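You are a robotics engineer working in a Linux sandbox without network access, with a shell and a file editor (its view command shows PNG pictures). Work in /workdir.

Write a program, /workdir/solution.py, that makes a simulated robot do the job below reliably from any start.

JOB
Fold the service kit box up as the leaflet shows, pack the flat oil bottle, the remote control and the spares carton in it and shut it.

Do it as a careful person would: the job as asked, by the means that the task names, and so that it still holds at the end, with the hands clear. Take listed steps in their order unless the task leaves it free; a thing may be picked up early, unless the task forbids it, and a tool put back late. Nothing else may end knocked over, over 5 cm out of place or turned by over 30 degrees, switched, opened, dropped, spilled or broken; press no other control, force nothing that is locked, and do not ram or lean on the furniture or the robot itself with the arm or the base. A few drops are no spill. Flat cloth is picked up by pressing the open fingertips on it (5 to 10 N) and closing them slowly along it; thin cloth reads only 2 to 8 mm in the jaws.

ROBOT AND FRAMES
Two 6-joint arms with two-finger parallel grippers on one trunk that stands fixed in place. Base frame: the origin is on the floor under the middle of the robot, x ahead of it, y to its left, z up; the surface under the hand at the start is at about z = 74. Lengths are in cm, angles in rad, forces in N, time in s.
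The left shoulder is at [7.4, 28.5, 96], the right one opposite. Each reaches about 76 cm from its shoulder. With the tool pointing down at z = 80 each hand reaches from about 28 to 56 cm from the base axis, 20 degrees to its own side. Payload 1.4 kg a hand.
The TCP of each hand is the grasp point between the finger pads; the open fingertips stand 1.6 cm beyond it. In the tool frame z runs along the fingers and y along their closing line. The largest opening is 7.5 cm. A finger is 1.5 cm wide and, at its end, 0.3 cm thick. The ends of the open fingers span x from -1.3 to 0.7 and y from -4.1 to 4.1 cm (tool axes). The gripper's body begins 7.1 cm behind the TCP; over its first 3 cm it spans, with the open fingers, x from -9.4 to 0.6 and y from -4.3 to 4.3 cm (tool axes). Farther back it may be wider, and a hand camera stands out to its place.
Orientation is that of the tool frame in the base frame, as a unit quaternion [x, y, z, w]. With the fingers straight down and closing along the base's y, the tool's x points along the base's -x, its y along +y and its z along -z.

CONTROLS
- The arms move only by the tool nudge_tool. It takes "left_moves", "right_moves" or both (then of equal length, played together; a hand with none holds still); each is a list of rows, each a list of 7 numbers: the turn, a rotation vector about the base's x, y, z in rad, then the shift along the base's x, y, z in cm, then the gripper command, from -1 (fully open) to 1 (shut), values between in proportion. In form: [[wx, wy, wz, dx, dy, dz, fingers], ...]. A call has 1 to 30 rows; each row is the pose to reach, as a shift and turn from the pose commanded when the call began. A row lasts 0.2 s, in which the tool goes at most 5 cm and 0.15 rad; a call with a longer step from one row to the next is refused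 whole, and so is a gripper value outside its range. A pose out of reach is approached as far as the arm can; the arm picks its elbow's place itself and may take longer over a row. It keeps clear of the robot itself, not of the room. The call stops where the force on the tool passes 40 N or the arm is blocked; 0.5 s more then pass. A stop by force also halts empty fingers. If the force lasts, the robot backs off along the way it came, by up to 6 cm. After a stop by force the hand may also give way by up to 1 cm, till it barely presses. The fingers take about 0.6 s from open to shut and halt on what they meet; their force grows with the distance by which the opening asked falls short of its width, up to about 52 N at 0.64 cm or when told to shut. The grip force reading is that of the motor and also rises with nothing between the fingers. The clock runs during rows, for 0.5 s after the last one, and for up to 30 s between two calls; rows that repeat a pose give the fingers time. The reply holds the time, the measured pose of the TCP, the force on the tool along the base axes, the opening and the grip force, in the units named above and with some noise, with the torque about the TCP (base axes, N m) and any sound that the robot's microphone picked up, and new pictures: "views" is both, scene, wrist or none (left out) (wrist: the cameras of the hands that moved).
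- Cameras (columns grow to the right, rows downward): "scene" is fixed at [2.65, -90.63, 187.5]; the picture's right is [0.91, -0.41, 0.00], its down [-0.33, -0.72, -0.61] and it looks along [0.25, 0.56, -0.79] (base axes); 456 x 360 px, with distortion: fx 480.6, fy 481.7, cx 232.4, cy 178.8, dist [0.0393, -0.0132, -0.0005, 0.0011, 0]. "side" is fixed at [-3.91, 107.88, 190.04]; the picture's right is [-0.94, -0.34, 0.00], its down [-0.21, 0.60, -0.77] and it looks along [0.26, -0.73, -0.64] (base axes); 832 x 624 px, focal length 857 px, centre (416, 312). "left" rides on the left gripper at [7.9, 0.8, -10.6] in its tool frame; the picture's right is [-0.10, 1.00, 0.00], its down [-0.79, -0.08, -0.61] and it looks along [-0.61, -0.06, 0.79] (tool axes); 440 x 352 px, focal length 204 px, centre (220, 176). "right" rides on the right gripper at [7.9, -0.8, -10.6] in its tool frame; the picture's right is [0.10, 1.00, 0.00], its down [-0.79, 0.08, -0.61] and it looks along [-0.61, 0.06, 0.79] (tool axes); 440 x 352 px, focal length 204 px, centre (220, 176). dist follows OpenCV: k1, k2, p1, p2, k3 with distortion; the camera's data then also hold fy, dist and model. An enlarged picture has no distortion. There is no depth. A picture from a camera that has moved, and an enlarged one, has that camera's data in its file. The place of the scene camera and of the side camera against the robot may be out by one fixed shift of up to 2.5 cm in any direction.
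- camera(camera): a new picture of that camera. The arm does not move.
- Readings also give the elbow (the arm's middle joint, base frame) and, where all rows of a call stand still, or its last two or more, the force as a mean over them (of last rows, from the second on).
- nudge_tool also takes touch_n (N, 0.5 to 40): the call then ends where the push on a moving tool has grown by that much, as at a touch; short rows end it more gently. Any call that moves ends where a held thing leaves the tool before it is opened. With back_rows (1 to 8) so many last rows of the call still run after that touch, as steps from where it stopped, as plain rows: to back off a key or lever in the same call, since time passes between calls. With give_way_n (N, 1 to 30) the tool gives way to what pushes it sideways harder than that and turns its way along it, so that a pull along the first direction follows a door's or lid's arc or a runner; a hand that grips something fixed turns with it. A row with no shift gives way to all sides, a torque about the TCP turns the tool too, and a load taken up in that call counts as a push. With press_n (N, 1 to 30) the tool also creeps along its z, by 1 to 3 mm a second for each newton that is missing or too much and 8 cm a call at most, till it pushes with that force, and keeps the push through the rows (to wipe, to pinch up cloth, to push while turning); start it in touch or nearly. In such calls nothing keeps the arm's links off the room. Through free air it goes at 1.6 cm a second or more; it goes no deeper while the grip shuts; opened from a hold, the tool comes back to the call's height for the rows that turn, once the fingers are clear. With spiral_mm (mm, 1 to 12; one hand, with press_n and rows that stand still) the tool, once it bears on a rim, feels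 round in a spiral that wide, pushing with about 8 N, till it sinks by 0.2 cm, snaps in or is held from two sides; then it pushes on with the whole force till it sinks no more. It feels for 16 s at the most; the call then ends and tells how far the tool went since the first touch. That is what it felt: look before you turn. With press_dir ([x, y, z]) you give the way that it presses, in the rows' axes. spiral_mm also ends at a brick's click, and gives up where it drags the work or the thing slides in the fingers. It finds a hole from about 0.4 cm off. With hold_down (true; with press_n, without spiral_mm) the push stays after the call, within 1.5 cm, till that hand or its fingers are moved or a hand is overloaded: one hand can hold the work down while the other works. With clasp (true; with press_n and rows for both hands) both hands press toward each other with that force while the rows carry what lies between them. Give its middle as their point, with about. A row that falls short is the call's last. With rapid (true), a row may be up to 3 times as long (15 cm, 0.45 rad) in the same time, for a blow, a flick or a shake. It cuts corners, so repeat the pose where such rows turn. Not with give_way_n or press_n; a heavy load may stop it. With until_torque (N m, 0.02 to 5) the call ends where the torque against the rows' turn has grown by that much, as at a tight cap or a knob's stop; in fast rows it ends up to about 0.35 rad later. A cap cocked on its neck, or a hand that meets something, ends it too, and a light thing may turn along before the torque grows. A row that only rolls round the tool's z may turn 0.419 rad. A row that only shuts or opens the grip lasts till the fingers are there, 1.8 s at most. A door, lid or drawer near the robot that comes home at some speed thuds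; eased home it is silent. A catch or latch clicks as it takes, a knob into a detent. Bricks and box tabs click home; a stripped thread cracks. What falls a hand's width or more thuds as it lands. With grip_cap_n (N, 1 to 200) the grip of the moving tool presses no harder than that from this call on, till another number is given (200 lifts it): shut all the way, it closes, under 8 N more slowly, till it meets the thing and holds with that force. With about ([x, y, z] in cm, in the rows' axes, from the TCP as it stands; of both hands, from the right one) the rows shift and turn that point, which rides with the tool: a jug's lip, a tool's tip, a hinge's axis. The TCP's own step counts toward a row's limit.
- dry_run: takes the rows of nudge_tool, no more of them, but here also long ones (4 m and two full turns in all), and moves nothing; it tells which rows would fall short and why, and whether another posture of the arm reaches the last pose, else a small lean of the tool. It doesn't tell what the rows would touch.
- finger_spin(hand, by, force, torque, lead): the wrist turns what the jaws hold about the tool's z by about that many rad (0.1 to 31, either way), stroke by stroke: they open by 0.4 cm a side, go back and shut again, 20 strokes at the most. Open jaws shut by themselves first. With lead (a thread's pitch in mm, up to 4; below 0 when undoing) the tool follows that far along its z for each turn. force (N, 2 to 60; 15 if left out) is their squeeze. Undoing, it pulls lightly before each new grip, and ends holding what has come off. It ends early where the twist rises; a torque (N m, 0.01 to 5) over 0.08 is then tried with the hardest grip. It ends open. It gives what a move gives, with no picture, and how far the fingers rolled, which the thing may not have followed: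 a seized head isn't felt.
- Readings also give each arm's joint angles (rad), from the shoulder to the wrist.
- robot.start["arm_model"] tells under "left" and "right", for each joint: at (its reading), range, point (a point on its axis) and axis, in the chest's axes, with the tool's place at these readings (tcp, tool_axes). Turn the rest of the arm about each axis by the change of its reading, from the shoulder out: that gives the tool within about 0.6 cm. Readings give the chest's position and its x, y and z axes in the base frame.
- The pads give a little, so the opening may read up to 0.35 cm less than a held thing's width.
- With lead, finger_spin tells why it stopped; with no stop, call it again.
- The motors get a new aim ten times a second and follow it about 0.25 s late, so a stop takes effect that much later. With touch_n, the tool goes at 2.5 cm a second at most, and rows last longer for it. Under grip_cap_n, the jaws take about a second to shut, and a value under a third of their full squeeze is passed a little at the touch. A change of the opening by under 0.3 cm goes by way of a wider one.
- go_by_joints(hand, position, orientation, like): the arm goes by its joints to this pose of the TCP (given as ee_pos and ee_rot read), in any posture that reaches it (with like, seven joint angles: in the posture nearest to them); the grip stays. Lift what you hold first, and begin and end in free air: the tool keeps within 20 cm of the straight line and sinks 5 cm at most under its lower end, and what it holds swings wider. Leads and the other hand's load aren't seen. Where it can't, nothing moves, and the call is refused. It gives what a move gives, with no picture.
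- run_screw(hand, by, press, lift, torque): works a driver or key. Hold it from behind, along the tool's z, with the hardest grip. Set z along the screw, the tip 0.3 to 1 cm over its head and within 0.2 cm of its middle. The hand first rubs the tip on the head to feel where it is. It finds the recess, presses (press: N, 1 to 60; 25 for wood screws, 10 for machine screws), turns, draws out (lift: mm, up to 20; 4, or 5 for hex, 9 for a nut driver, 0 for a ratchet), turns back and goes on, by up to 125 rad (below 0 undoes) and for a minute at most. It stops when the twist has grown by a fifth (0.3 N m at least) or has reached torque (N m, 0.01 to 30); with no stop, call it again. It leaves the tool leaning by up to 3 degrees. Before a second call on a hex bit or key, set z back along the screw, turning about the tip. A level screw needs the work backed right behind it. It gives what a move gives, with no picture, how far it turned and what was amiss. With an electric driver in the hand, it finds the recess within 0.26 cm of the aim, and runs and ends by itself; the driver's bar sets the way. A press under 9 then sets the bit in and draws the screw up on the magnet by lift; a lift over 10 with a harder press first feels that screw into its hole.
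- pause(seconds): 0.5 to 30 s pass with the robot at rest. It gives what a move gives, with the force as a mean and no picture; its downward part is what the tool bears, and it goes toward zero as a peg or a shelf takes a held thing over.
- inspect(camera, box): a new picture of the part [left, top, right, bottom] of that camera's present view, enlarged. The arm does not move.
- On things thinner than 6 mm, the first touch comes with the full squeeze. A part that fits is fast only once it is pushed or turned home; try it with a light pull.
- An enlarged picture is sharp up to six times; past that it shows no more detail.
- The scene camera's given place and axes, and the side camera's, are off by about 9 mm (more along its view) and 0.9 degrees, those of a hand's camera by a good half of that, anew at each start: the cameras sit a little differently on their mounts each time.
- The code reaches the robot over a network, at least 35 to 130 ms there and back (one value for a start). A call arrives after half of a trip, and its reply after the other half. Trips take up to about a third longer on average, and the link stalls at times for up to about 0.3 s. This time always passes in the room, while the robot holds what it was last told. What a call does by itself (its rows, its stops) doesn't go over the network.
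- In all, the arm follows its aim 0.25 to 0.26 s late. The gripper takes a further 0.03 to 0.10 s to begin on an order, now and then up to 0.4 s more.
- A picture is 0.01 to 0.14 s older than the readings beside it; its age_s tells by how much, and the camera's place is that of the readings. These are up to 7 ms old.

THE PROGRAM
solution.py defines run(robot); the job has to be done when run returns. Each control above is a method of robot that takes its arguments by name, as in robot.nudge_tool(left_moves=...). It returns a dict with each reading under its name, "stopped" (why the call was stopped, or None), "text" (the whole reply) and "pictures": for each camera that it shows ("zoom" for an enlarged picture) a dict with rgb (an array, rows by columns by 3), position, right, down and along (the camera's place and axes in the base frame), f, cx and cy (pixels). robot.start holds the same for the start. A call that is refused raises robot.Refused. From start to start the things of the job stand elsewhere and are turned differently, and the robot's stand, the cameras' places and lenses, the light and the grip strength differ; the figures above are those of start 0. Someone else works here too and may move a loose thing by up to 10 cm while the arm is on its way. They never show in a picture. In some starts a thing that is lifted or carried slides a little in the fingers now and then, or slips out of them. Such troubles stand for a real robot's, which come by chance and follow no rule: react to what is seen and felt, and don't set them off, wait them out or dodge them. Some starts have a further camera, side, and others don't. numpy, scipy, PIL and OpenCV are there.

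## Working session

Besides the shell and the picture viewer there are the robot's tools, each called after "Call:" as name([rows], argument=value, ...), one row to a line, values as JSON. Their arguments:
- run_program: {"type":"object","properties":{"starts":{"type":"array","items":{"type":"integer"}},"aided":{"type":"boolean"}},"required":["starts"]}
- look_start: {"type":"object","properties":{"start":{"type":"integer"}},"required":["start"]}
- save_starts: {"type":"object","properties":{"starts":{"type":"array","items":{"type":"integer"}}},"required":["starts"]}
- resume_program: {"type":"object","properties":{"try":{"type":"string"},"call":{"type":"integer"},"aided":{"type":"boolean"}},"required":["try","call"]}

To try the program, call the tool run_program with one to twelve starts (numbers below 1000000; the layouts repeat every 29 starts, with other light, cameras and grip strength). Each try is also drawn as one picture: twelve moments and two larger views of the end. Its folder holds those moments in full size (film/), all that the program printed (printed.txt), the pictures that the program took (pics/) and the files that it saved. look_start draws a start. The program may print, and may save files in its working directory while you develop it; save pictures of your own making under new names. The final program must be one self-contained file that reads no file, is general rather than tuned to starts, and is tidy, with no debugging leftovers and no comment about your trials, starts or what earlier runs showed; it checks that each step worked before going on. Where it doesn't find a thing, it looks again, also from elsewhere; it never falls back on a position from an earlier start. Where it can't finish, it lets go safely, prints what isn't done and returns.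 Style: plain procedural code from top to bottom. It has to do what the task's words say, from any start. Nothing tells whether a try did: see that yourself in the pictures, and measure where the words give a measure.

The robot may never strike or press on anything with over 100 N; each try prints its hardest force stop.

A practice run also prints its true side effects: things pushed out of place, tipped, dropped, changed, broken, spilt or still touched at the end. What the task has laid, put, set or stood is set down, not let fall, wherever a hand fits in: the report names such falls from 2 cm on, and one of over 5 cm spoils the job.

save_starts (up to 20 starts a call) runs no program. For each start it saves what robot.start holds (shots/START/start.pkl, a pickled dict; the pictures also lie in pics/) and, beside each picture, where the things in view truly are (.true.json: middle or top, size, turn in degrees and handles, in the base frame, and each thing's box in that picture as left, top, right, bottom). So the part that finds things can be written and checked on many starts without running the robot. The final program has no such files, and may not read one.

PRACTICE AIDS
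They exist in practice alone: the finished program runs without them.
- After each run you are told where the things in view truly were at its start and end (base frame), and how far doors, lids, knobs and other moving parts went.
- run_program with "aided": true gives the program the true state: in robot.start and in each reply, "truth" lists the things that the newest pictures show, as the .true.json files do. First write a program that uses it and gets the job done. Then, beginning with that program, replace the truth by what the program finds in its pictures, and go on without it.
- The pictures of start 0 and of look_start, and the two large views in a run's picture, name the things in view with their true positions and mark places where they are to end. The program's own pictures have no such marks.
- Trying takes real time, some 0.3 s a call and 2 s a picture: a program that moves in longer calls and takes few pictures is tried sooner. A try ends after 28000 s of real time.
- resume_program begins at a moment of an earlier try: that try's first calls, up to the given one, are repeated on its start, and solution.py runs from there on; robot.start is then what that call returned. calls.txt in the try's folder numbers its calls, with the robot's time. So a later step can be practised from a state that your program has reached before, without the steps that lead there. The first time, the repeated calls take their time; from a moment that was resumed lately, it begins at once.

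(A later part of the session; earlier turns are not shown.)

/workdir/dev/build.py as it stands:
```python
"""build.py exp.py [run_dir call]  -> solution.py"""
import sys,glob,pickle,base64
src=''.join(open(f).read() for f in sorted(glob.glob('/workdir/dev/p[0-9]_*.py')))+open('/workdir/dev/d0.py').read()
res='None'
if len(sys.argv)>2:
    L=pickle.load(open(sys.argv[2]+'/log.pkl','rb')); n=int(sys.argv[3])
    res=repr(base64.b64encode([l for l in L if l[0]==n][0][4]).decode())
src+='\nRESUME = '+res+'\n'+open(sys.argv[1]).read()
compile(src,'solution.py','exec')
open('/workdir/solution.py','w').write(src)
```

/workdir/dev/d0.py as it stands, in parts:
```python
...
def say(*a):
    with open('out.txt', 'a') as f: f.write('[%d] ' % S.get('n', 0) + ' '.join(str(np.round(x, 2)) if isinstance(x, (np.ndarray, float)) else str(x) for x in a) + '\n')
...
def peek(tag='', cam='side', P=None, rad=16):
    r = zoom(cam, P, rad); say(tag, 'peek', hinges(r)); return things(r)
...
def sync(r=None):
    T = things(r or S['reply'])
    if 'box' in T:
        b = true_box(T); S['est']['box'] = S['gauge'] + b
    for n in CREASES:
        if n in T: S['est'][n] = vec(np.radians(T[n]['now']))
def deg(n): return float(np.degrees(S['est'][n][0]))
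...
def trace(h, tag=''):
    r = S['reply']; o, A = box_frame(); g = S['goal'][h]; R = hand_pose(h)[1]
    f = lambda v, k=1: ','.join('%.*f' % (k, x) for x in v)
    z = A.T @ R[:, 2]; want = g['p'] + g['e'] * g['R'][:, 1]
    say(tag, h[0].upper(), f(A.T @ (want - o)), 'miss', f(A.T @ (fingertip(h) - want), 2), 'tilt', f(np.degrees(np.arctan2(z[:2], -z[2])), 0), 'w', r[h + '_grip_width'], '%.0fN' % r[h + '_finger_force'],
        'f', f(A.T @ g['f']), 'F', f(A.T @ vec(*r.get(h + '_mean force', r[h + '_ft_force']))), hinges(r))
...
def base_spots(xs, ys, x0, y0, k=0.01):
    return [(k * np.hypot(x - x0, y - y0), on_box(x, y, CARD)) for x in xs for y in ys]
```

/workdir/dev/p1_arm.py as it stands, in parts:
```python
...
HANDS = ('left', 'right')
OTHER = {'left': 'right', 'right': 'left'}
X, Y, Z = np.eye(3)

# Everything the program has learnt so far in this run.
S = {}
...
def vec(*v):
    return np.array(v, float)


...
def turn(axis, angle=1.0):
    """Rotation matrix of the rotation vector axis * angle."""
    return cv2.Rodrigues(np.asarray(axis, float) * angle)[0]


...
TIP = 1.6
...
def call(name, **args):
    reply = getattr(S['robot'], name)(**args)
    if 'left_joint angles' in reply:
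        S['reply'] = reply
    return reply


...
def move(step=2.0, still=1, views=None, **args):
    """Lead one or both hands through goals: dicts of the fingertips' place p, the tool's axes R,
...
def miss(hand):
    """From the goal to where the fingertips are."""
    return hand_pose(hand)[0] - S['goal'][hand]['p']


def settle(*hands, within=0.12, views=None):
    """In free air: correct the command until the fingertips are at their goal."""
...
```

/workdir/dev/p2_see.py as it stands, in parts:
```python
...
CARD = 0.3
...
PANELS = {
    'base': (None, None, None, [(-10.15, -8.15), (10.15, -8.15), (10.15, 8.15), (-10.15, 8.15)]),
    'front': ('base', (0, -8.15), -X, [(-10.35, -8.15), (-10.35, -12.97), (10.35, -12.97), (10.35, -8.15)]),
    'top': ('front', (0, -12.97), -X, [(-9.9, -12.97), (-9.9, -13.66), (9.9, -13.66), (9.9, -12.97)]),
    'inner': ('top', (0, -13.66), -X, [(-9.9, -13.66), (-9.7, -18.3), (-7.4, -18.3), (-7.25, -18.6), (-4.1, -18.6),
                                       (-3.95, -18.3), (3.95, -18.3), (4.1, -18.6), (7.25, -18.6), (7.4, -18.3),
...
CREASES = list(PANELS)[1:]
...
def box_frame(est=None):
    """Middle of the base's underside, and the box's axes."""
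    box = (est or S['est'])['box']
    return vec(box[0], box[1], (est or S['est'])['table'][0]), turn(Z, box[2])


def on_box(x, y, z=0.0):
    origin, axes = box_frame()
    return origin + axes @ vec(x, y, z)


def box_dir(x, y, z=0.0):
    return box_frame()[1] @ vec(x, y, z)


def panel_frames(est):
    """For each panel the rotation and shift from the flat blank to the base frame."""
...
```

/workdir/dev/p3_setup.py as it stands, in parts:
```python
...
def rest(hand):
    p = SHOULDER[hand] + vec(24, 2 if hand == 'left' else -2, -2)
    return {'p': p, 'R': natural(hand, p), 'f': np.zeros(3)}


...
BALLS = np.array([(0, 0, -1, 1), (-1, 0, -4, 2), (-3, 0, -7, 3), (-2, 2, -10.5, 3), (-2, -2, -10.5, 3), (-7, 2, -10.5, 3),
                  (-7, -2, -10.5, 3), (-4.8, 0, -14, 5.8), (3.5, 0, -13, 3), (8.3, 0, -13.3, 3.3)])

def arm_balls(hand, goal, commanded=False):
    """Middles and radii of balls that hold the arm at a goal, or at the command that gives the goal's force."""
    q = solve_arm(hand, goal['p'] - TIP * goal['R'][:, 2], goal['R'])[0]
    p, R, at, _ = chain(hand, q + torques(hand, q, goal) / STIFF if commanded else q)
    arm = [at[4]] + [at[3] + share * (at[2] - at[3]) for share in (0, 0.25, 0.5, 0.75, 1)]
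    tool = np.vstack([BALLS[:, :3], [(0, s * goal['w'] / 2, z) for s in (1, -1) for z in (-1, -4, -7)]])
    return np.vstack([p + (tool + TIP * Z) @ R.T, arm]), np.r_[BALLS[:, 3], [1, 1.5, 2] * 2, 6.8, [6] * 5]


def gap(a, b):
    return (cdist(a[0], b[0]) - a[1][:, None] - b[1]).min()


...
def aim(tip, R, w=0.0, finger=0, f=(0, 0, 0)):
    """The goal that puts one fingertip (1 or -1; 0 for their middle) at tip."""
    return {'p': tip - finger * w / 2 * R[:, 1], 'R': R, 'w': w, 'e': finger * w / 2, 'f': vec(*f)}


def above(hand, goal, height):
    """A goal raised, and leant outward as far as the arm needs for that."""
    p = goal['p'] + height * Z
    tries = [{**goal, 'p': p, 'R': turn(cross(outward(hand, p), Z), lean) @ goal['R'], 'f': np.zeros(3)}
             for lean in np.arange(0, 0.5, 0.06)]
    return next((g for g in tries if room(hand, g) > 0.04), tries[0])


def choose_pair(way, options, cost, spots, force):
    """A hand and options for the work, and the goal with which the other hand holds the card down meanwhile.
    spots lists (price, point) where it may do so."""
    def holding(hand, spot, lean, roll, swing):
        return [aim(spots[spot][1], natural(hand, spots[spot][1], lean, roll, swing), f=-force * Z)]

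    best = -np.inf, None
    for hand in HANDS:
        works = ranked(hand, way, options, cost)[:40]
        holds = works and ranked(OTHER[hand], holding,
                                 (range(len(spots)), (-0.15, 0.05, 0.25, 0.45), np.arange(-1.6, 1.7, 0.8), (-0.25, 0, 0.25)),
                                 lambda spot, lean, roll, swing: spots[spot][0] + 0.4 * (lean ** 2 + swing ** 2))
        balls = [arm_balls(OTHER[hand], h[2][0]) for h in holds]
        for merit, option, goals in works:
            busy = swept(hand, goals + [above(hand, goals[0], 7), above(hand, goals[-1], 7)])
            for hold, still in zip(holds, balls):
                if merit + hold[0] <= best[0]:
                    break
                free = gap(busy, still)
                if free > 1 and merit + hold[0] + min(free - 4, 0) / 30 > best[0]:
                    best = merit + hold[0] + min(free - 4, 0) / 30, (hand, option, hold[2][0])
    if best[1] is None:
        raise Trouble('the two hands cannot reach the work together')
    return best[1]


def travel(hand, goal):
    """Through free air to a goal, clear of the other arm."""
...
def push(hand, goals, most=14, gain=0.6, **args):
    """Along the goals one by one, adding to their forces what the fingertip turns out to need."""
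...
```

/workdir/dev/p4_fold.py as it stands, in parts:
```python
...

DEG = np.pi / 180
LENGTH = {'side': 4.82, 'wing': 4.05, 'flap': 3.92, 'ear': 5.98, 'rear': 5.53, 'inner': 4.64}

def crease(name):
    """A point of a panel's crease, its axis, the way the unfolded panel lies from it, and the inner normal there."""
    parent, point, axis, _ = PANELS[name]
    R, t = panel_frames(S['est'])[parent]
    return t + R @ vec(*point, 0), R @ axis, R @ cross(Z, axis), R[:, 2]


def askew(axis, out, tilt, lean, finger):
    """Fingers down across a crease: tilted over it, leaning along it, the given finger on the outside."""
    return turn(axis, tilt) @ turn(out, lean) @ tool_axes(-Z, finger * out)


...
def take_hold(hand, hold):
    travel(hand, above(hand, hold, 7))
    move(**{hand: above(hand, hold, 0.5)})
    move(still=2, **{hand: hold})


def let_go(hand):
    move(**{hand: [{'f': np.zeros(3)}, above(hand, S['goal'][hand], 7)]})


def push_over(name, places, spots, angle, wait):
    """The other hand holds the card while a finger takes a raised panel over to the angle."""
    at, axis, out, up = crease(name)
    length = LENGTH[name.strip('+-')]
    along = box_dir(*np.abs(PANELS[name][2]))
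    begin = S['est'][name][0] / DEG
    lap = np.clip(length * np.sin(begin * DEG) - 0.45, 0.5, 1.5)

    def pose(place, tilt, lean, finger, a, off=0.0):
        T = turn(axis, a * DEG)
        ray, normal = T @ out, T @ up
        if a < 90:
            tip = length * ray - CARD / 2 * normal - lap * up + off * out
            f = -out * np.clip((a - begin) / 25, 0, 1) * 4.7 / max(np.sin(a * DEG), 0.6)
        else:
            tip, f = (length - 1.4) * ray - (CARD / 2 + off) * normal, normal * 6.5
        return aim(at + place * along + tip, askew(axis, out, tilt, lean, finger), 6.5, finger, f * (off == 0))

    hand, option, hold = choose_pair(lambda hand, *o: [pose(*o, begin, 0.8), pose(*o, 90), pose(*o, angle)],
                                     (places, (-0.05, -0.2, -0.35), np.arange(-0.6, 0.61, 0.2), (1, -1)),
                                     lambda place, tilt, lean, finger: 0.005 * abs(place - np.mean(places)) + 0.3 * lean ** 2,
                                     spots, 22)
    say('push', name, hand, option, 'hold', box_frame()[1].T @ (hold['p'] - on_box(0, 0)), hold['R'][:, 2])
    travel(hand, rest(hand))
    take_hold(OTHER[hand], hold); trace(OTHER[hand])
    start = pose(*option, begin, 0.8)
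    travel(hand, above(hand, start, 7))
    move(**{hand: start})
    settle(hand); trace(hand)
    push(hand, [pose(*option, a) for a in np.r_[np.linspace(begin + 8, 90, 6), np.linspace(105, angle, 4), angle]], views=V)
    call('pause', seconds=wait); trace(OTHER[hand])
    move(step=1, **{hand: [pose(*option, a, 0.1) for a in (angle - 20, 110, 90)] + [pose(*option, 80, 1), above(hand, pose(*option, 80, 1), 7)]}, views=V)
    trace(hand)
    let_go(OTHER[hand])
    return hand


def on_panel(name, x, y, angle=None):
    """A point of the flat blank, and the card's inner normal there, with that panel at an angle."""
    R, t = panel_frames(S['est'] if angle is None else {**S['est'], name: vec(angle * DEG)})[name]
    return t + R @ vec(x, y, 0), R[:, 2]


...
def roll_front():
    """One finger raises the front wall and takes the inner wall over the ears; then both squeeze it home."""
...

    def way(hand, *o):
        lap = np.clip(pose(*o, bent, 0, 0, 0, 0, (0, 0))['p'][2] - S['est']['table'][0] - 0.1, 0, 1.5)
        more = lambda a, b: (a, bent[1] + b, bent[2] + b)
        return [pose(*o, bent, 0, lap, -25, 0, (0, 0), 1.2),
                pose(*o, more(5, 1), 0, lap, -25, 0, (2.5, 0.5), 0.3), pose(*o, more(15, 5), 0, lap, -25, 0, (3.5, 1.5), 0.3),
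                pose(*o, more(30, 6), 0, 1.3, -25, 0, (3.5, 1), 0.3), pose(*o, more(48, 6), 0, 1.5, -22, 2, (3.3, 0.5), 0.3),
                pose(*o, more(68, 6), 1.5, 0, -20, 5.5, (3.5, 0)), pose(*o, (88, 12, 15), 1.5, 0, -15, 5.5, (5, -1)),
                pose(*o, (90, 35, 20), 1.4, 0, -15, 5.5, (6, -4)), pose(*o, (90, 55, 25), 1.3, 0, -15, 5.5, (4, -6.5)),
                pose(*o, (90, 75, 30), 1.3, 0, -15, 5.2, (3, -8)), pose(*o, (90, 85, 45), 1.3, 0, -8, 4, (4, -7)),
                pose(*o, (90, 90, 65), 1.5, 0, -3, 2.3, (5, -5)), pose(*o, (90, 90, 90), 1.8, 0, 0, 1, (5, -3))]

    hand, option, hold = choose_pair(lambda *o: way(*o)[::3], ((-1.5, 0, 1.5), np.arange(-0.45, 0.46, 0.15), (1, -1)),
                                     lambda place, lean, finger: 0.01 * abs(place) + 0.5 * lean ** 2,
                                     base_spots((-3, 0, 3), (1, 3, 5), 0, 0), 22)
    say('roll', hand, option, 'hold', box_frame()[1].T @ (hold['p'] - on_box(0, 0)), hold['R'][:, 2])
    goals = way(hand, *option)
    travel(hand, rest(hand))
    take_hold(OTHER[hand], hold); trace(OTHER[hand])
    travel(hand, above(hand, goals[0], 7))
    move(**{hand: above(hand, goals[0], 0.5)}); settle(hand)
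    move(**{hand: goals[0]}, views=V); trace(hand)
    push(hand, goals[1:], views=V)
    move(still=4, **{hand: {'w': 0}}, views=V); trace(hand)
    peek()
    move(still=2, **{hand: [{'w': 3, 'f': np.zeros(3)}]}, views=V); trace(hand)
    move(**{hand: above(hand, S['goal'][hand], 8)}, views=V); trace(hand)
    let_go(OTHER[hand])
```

View /workdir/tmp/a.png

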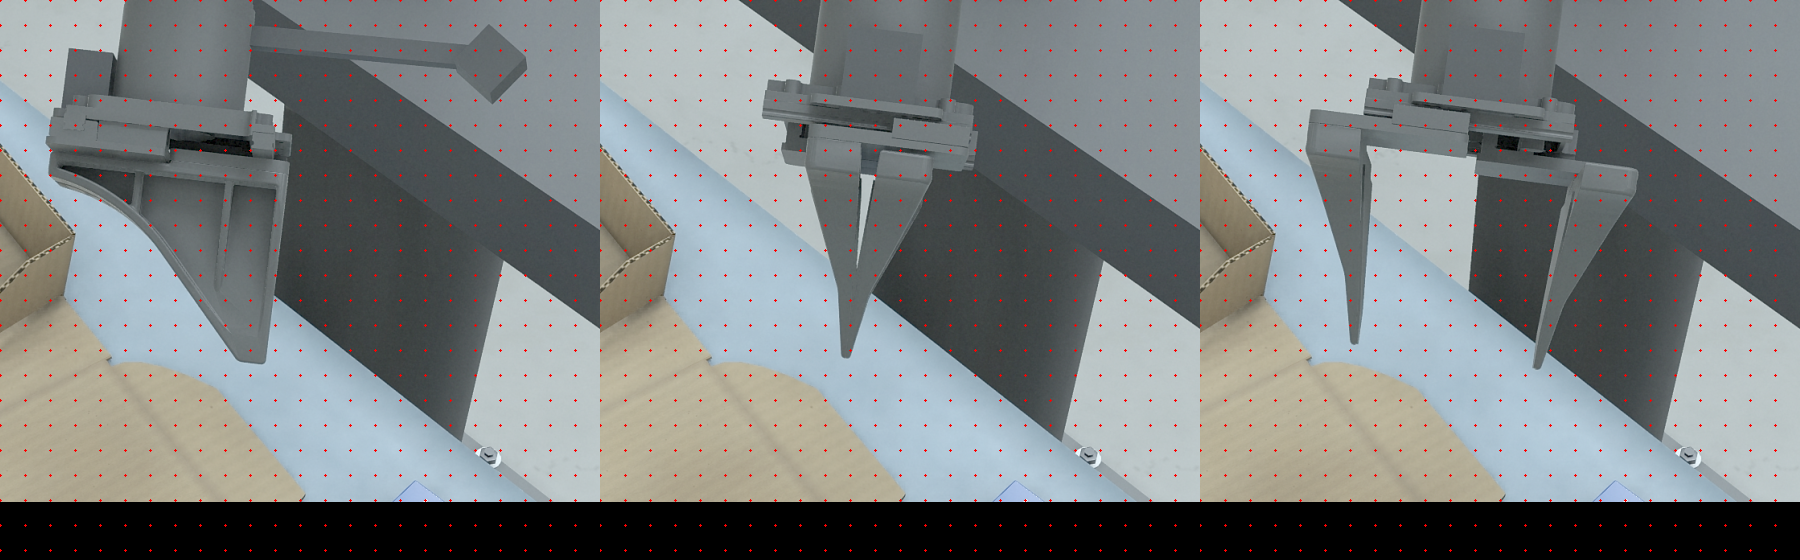

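```bash
cd /workdir; python3 - <<'E'
s=open('dev/p3_setup.py').read()
a=s.index('BALLS = '); b=s.index('def arm_balls')
s=s[:a]+'''BODY = np.array([(-2, 2, -10.5, 3), (-2, -2, -10.5, 3), (-7, 2, -10.5, 3), (-7, -2, -10.5, 3), (-4.8, 0, -14, 5.8),
                 (3, 0, -13, 1.5), (8.3, 0, -12.7, 2.5)])
FINGER = np.array([(0, 0.1, -0.3, 0.5), (-0.3, 0.2, -1.5, 0.8), (-1.3, 0.2, -1.8, 0.6), (-0.3, 0.3, -3, 0.8), (-1.4, 0.3, -3, 0.7),
                   (-2.5, 0.3, -3.2, 0.7), (-0.6, 0.7, -5, 1.1), (-2.3, 0.7, -5, 1), (-3.9, 0.7, -5, 1), (-1, 1.2, -7, 1.5),
                   (-3.5, 1.2, -7, 1.5), (-5.7, 1.2, -7, 1.5), (-7.9, 1.2, -7.3, 1.4)])


'''+s[b:]
a=s.index("    tool = np.vstack([BALLS"); b=s.index('def gap')
s=s[:a]+'''    finger = FINGER + vec(0, goal['w'] / 2, 0, 0)
    tool = np.vstack([BODY, finger, finger * vec(1, -1, 1, 1)])
    return np.vstack([p + (tool[:, :3] + TIP * Z) @ R.T, arm]), np.r_[tool[:, 3], 6.8, [6] * 5]


def card_balls(*changes):
    """Small balls all over those parts of the card that stand up, now and with the given angles changed."""
    points = [np.full((1, 3), 999.0)]
    for change in ({},) + changes:
        for name, (R, t) in panel_frames({**S['est'], **{n: vec(a * DEG) for n, a in change.items()}}).items():
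            low, high = np.min(PANELS[name][3], 0), np.max(PANELS[name][3], 0)
            grid = np.meshgrid(*[np.linspace(a, b, int(b - a) + 2) for a, b in zip(low, high)], [0])
            points.append(np.reshape(grid, (3, -1)).T @ R.T + t)
    points = np.vstack(points)
    points = points[points[:, 2] > S['est']['table'][0] + 1.5]
    return points, np.full(len(points), 0.3)


'''+s[b:]
s=s.replace("def choose_pair(way, options, cost, spots, force):","def choose_pair(way, options, cost, spots, force, *changes):")
s=s.replace('''        balls = [arm_balls(OTHER[hand], h[2][0]) for h in holds]
''','''        holds = [(h[0], h[2][0], arm_balls(OTHER[hand], h[2][0])) for h in holds]
        holds = [h for h in holds if gap(h[2], card) > 1]
''').replace('''            for hold, still in zip(holds, balls):
                if merit + hold[0] <= best[0]:
                    break
                free = gap(busy, still)
                if free > 1 and merit + hold[0] + min(free - 4, 0) / 30 > best[0]:
                    best = merit + hold[0] + min(free - 4, 0) / 30, (hand, option, hold[2][0])
''','''            for worth, hold, still in holds:
                if merit + worth <= best[0]:
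                    break
                free = gap(busy, still)
                if free > 0.5 and merit + worth + min(free - 3, 0) / 30 > best[0]:
                    best = merit + worth + min(free - 3, 0) / 30, (hand, option, hold)
''').replace('''    best = -np.inf, None
    for hand in HANDS:
        works''','''    best, card = (-np.inf, None), card_balls(*changes)
    for hand in HANDS:
        works''')
open('dev/p3_setup.py','w').write(s)
s=open('dev/p1_arm.py').read()
s=s.replace("X, Y, Z = np.eye(3)\n","X, Y, Z = np.eye(3)\nDEG = np.pi / 180\n")
open('dev/p1_arm.py','w').write(s)
s=open('dev/p4_fold.py').read()
s=s.replace("DEG = np.pi / 180\n","").replace("'inner': 4.64}","'inner': 4.64, 'front': 10.1}\n# Force (N) at the free edge under which a crease gives way.\nYIELD = {'side': 4.7, 'wing': 5.2, 'flap': 7, 'front': 3}")
a=s.index("def push_over"); b=s.index("def on_panel")
s=s[:a]+'''def push_over(name, places, spots, angle, wait):
    """The other hand holds the card while a finger takes a raised panel over to the angle."""
    at, axis, out, up = crease(name)
    length, need = LENGTH[name.strip('+-')], YIELD[name.strip('+-')]
    along = box_dir(*np.abs(PANELS[name][2]))
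    edge = on_panel('inner', 0, -18.3)[0] - at if name == 'front' else turn(axis, S['est'][name][0]) @ out
    begin = np.arctan2(edge @ up, edge @ out) / DEG
    lap = min(length * np.sin(begin * DEG), 1.4)

    def pose(place, tilt, lean, finger, a, off=0.0):
        ray, normal = turn(axis, a * DEG) @ out, turn(axis, a * DEG) @ up
        if a < 90:
            tip = length * ray - CARD / 2 * normal - np.interp(a, (45, 80), (lap, 1.4)) * up + off * out
            f = need * np.clip((a - begin) / max(begin + 5, 14), 0, 1) * normal - np.interp(a, (30, 60, 90), (7.5, 3.5, 0)) * ray
        else:
            tip, f = (length - 1.4) * ray - (CARD / 2 + off) * normal, 1.2 * need * normal
        return aim(at + place * along + tip, askew(axis, out, tilt, lean, finger), 6.5, finger, f * (off == 0))

    hand, option, hold = choose_pair(lambda hand, *o: [pose(*o, begin, 0.8), pose(*o, 35), pose(*o, 90), pose(*o, angle)],
                                     (places, (-0.06, -0.13, -0.2), np.arange(-0.6, 0.61, 0.15), (1, -1)),
                                     lambda place, tilt, lean, finger: 0.015 * abs(place - np.mean(places)) + 0.5 * lean ** 2 + 0.3 * tilt,
                                     spots, 22, {name: 90}, {name: angle})
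    say('push', name, hand, option, 'hold', box_frame()[1].T @ (hold['p'] - on_box(0, 0)), hold['R'][:, 2])
    travel(hand, rest(hand))
    take_hold(OTHER[hand], hold); trace(OTHER[hand])
    start = pose(*option, begin, 0.7)
    travel(hand, above(hand, start, 7))
    move(**{hand: above(hand, start, 0.6)})
    settle(hand)
    low = 0.0
    if begin < 15:
        move(step=0.4, still=2, **{hand: {**start, 'f': -2.5 * Z}}); trace(hand)
        low = miss(hand)[2]
    raised = lambda goal: {**goal, 'p': goal['p'] + low * Z}
    first = raised(pose(*option, begin))
    move(step=0.35, **{hand: [raised(start), {**first, 'f': -2 * out}, {'f': -5 * out}]}, views=V); trace(hand)
    move(step=0.5, **{hand: [raised(pose(*option, a)) for a in (begin + 6, begin + 14, begin + 24)]}, views=V); trace(hand)
    push(hand, [pose(*option, a) for a in np.r_[np.linspace(begin + 38, angle, int((angle - begin) / 20)), angle]], views=V)
    call('pause', seconds=wait); trace(OTHER[hand])
    back = np.linspace(angle, 0.55 * angle, 4)
    move(step=1, **{hand: [pose(*option, a, 0.1) for a in back[1:]] + [above(hand, pose(*option, back[-1] - 10, 1), 6)]}, views=V)
    trace(hand)
    let_go(OTHER[hand])
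    return hand


'''+s[b:]
a=s.index("    def way(hand, *o):"); b=s.index("    hand, option, hold = choose_pair(lambda *o: way")
s=s[:a]+'''    def way(hand, *o):
        return [pose(*o, bent, 1.5, 0, -30, 5, (0, 0), 2),
                pose(*o, (70, bent[1] + 4, bent[2] + 4), 1.5, 0, -22, 5.5, (2, 0)), pose(*o, (88, bent[1] + 9, bent[2] + 9), 1.5, 0, -15, 5.5, (4, -1)),
                pose(*o, (90, 35, 20), 1.4, 0, -15, 5.5, (6, -4)), pose(*o, (90, 55, 25), 1.3, 0, -15, 5.5, (4, -6.5)),
                pose(*o, (90, 75, 30), 1.3, 0, -15, 5.2, (3, -8)), pose(*o, (90, 85, 45), 1.3, 0, -8, 4, (4, -7)),
                pose(*o, (90, 90, 65), 1.5, 0, -3, 2.3, (5, -5)), pose(*o, (90, 90, 90), 1.8, 0, 0, 1, (5, -3))]

'''+s[b:]
s=s.replace("way(*o)[::3]","way(*o)[::2]").replace('''    move(**{hand: above(hand, goals[0], 0.5)}); settle(hand)
''','').replace("base_spots((-3, 0, 3), (1, 3, 5), 0, 0), 22)","base_spots((-3, 0, 3), (1, 3, 5, 7), 0, 0), 22)").replace("travel(hand, above(hand, goals[0], 7))","travel(hand, above(hand, goals[0], 4))")
open('dev/p4_fold.py','w').write(s)
E
cat > dev/e22.py <<'E'
def main(robot):
    sync(call('camera',camera='side'))
    push_over('front', (-2,0,2), base_spots((-3,0,3),(-1,1,3,5),0,0), 98, 1); sync()
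    say({n: round(deg(n)) for n in CREASES})
    roll_front()
    travel('left', rest('left')); peek()
E
python3 dev/build.py dev/e22.py runs/030_start7 210;  python3 dev/mock.py 7 runs/030_start7 210 | tail -12
```

```text
[211] push front right (0, -0.2, np.float64(1.1102230246251565e-16), -1) hold [-3.   5.   0.3] [-0.13 -0.21 -0.97]
[228] {'front': 0, 'top': 1, 'inner': 4, 'back': 0, 'lid': 0, 'flap': 0, 'side+': 80, 'ear+': 95, 'rear+': 80, 'wing+': 0, 'side-': 79, 'ear-': 78, 'rear-': 76, 'wing-': 0}
[228] roll right (0, np.float64(-1.1102230246251565e-16), -1) hold [-3.   5.   0.3] [ 0.18 -0.17 -0.97]
[244]  peek 
[249]  peek 
 cpu 2.8 sim 73 calls 35
```

Call:
resume_program(try="030_start7", call=210, aided=true)

```text
start 7: the program ran to its end; ended at 515 s after 34 calls; force stops 1, the hardest at 40 N; side effects: kit box is still touched; kit box inner is still touched; picture: runs/031_start7/film.png
truly, at the start (base frame, cm): service kit box middle [41.3, -7.9, 74.1], turned -10.0 degrees; flat oil bottle middle [42.3, -39.9, 75.0], turned 101.0 degrees; service kit box inside top [41.3, -7.7, 74.3], turned -10.0 degrees; remote control middle [30.0, -34.9, 74.8], turned -107.0 degrees; spares carton middle [30.3, 27.5, 75.0], turned -177.0 degrees; service kit box left back ear middle [30.9, 4.7, 74.1], turned to 0.0 degrees (shut 90.0, open 0.0); service kit box inner wall middle [38.4, -23.6, 74.1], turned to -0.0 degrees (shut 90.0, open 0.0); service kit box wall top middle [38.9, -21.0, 74.1], turned to -0.0 degrees (shut 90.0, open 0.0); service kit box front wall middle [39.4, -18.3, 74.1], turned to -0.0 degrees (shut 90.0, open 0.0); service kit box left side middle [28.9, -5.6, 74.1], turned to 0.0 degrees (shut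 90.0, open 0.0); service kit box left front ear middle [27.0, -16.2, 74.1], turned to -0.0 degrees (shut 90.0, open 0.0); service kit box left lid wing middle [33.7, 14.8, 74.1], turned to 0.0 degrees (shut 90.0, open 0.0); service kit box back wall middle [43.2, 2.5, 74.1], turned to -0.0 degrees (shut 90.0, open 0.0); service kit box right front ear middle [51.7, -20.7, 74.1], turned to -0.0 degrees (shut 90.0, open 0.0); service kit box lid middle [45.0, 12.4, 74.1], turned to 0.0 degrees (shut 90.0, open 0.0); service kit box right side middle [53.7, -10.1, 74.1], turned to 0.0 degrees (shut 90.0, open 0.0)
truly, at the end (base frame, cm): service kit box middle [41.7, -7.9, 74.1], turned -9.0 degrees; flat oil bottle middle [42.3, -39.9, 75.0], turned 101.0 degrees; service kit box inside top [41.7, -7.8, 74.3], turned -9.0 degrees; remote control middle [30.0, -34.9, 74.8], turned -107.0 degrees; spares carton middle [30.3, 27.5, 75.0], turned -177.0 degrees; service kit box wall top middle [40.5, -15.6, 79.2], turned to 48.3 degrees (shut 90.0, open 0.0); service kit box inner wall middle [40.9, -13.0, 79.5], turned to 36.8 degrees (shut 90.0, open 0.0); service kit box front wall middle [40.4, -15.9, 76.6], turned to 91.7 degrees (shut 90.0, open 0.0); service kit box left back ear middle [35.3, 1.7, 76.8], turned to 76.1 degrees (shut 90.0, open 0.0); service kit box back wall middle [43.4, 2.5, 74.2], turned to 0.2 degrees (shut 90.0, open 0.0); service kit box right front ear middle [48.2, -16.1, 76.9], turned to 106.4 degrees (shut 90.0, open 0.0); service kit box left front ear middle [33.1, -13.7, 76.9], turned to 104.2 degrees (shut 90.0, open 0.0); service kit box left side middle [31.4, -6.3, 76.6], turned to 83.6 degrees (shut 90.0, open 0.0); service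 kit box right back ear middle [50.8, -1.0, 76.9], turned to 79.4 degrees (shut 90.0, open 0.0); service kit box right side middle [52.1, -9.6, 76.5], turned to 81.4 degrees (shut 90.0, open 0.0); service kit box lid middle [45.0, 12.4, 74.2], turned to -0.3 degrees (shut 90.0, open 0.0)
truly, parts that move: service kit box left back ear turns from 90 (shut) to 0 (open) degrees: 0 at the start, 0 to 76.3 on the way, 76.1 at the end; service kit box inner wall turns from 90 (shut) to 0 (open) degrees: -0 at the start, -0 to 47.5 on the way, 36.8 at the end; service kit box wall top turns from 90 (shut) to 0 (open) degrees: -0 at the start, -0 to 53.5 on the way, 48.3 at the end; service kit box front wall turns from 90 (shut) to 0 (open) degrees: -0 at the start, -0.2 to 94.9 on the way, 91.7 at the end; service kit box left side turns from 90 (shut) to 0 (open) degrees: 0 at the start, 0 to 83.6 on the way, 83.6 at the end; service kit box left front ear turns from 90 (shut) to 0 (open) degrees: -0 at the start, -0 to 117.9 on the way, 104.2 at the end; service kit box left lid wing turns from 90 (shut) to 0 (open) degrees: 0 at the start, 0 to 0.1 on the way, 0.1 at the end; service kit box back wall turns from 90 (shut) to 0 (open) degrees: -0 at the start, -0 to 0.3 on the way, 0.2 at the end
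```

```bash
cd /workdir; cat runs/031*/out.txt | sed 's/rear[+-]=[-0-9]*//g'; ls runs/031*/*zoom*
```

```text
[211] push front right (0, -0.2, np.float64(1.1102230246251565e-16), -1) hold [-3.   5.   0.3] [-0.13 -0.21 -0.97]
[215]  L -3.0,5.0,0.3 miss 0.13,0.07,-0.14 tilt -5,-14 w 0.0 42N f 0.0,0.0,-22.0 F -1.5,0.2,25.5 top=1 side+=80 ear+=95  side-=79 ear-=78  box [41.6, -8.1, 74.1] -10.0 t0
[220]  R 0.0,-18.9,0.0 miss 0.01,-0.03,-0.11 tilt 0,11 w 6.46 0N f 0.0,0.0,-2.5 F 0.3,-0.3,4.3 top=1 inner=4 side+=80 ear+=95  side-=79 ear-=78 
[221]  R -0.0,-18.2,-0.1 miss -0.10,0.03,0.03 tilt -0,12 w 6.5 2N f -0.0,5.0,0.0 F -1.9,-4.7,-0.1 inner=4 side+=80 ear+=95  side-=79 ear-=78 
[222]  R 0.0,-17.3,4.0 miss -0.13,0.59,0.18 tilt -0,13 w 6.52 3N f -0.0,8.1,-0.6 F -0.7,-5.4,0.3 front=15 top=13 inner=17 side+=80 ear+=95  side-=79 ear-=78 
[223]  R -0.0,-16.0,6.2 miss -0.13,0.85,0.15 tilt -0,13 w 6.5 2N f 0.0,6.7,-1.7 F -0.8,-4.5,-0.6 front=30 top=13 inner=18 side+=80 ear+=95  side-=79 ear-=78 
[224]  R -0.0,-13.4,8.0 miss -0.09,0.57,0.07 tilt -0,13 w 6.48 0N f 0.2,3.4,-1.8 F -2.1,-2.3,-0.2 front=50 top=10 inner=15 side+=80 ear+=95  side-=79 ear-=78 
[225]  R -0.0,-10.3,8.7 miss 0.03,-0.39,-0.12 tilt 0,11 w 6.48 1N f 0.3,1.6,-1.0 F -3.1,-3.6,1.1 front=66 top=9 inner=13 side+=80 ear+=95  side-=79 ear-=83 
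[226]  R -0.0,-7.1,8.8 miss -0.01,0.20,0.05 tilt 0,12 w 6.48 1N f 0.3,2.3,-0.6 F -1.7,-2.7,-0.6 front=91 top=7 inner=12 side+=80 ear+=95  side-=79 ear-=92 
[227]  R -0.0,-7.1,8.8 miss -0.01,0.20,0.05 tilt 0,12 w 6.48 1N f 0.3,2.1,-0.7 F -1.2,-2.7,0.4 front=91 top=7 inner=12 side+=80 ear+=95  side-=79 ear-=92 
[228]  L -3.0,5.0,0.3 miss 0.11,0.02,-0.11 tilt -5,-14 w 0.0 42N f 0.0,0.0,-22.0 F -1.1,0.7,25.6 front=91 top=7 inner=12 side+=80 ear+=95  side-=79 ear-=93 
[229]  R -0.0,-16.5,12.7 miss 0.08,-0.05,0.08 tilt 0,11 w 6.48 0N f 0.0,0.0,0.0 F 0.3,-0.1,-0.9 front=48 top=1 inner=6 side+=80 ear+=95  side-=79 ear-=78 
[230] {'front': 48, 'top': 1, 'inner': 6, 'back': 0, 'lid': 0, 'flap': 0, 'side+': 80, 'ear+': 95, 'rear+': 80, 'wing+': 0, 'side-': 79, 'ear-': 78, 'rear-': 76, 'wing-': 0}
[230] roll right (0, np.float64(-1.1102230246251565e-16), -1) hold [-3.   5.   0.3] [ 0.18 -0.17 -0.97]
[234]  L -3.0,5.0,0.3 miss 0.02,-0.03,-0.10 tilt 12,-9 w 0.0 41N f 0.0,0.0,-22.0 F 0.6,0.2,25.7 front=48 top=1 side+=80 ear+=95  side-=79 ear-=78 
[236]  R -0.0,-15.7,6.8 miss 0.08,-0.12,0.01 tilt 0,30 w 4.96 0N f 0.0,0.0,0.0 F -0.6,0.0,0.7 front=48 top=1 inner=6 side+=80 ear+=95  side-=79 ear-=78 
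[237]  R 0.0,-10.4,8.5 miss 0.11,0.38,0.41 tilt 0,23 w 5.52 0N f 0.0,2.0,0.0 F -1.0,-0.6,-1.9 front=78 top=3 inner=7 side+=80 ear+=95  side-=79 ear-=86 
[238]  R 0.0,-7.1,8.6 miss 0.16,0.53,0.17 tilt 0,17 w 5.52 0N f -0.0,3.7,-1.7 F -1.6,-2.5,1.7 front=93 top=10 inner=13 side+=80 ear+=105  side-=79 ear-=104 
[239]  R 0.0,-5.2,7.5 miss 0.11,0.66,-0.06 tilt 0,16 w 5.52 0N f -0.1,5.1,-4.6 F -1.7,-3.6,3.3 front=95 top=32 inner=19 side+=79 ear+=122  side-=78 ear-=118 
[240]  R 0.0,-4.3,6.1 miss 0.23,0.44,0.11 tilt 1,16 w 5.54 0N f -0.1,2.0,-6.3 F 0.5,-1.0,6.6 front=94 top=51 inner=19 side+=78 ear+=119  side-=78 ear-=114 
[241]  R -0.0,-4.2,4.4 miss 0.32,0.40,1.27 tilt 1,16 w 5.28 1N f -0.2,0.4,-7.7 F -0.2,-2.4,12.9 front=94 top=54 inner=25 side+=80 ear+=117  side-=80 ear-=115 
[242]  R 0.0,-4.8,3.0 miss 0.30,0.69,2.09 tilt -0,11 w 4.12 6N f -0.3,2.1,-9.8 F -2.6,-4.9,19.6 front=93 top=48 inner=42 side+=82 ear+=117  side-=82 ear-=114 
[243]  R 0.0,-6.0,2.2 miss 0.37,0.63,2.93 tilt -0,6 w 2.56 14N f -0.3,3.7,-13.1 F -2.2,-8.1,26.3 front=93 top=45 inner=48 side+=83 ear+=117  side-=83 ear-=116  box [41.7, -8.0, 74.1] -9.0 t0
[244] STOP stopped in row 2 (right hand): the force on the tool passed its limit at 40 N (the readings are from after the
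[244] Traceback (most recent call last):
  File "solution.py", line 937, in run
    main(robot)
    ~~~~^^^^^^^
  File "solution.py", line 978, in main
    roll_front()
    ~~~~~~~~~~^^
  File "solution.py", line 870, in roll_front
    push(hand, goals[1:], views=V)
    ~~~~^^^^^^^^^^^^^^^^^^^^^^^^^^
  File "solution.py", line 701, in push
    raise Trouble('the %s hand was stopped while pushing' % hand)
<run_path>.Trouble: the right hand was stopped while pushing
ls: cannot access 'runs/031*/*zoom*': No such file or directory
```

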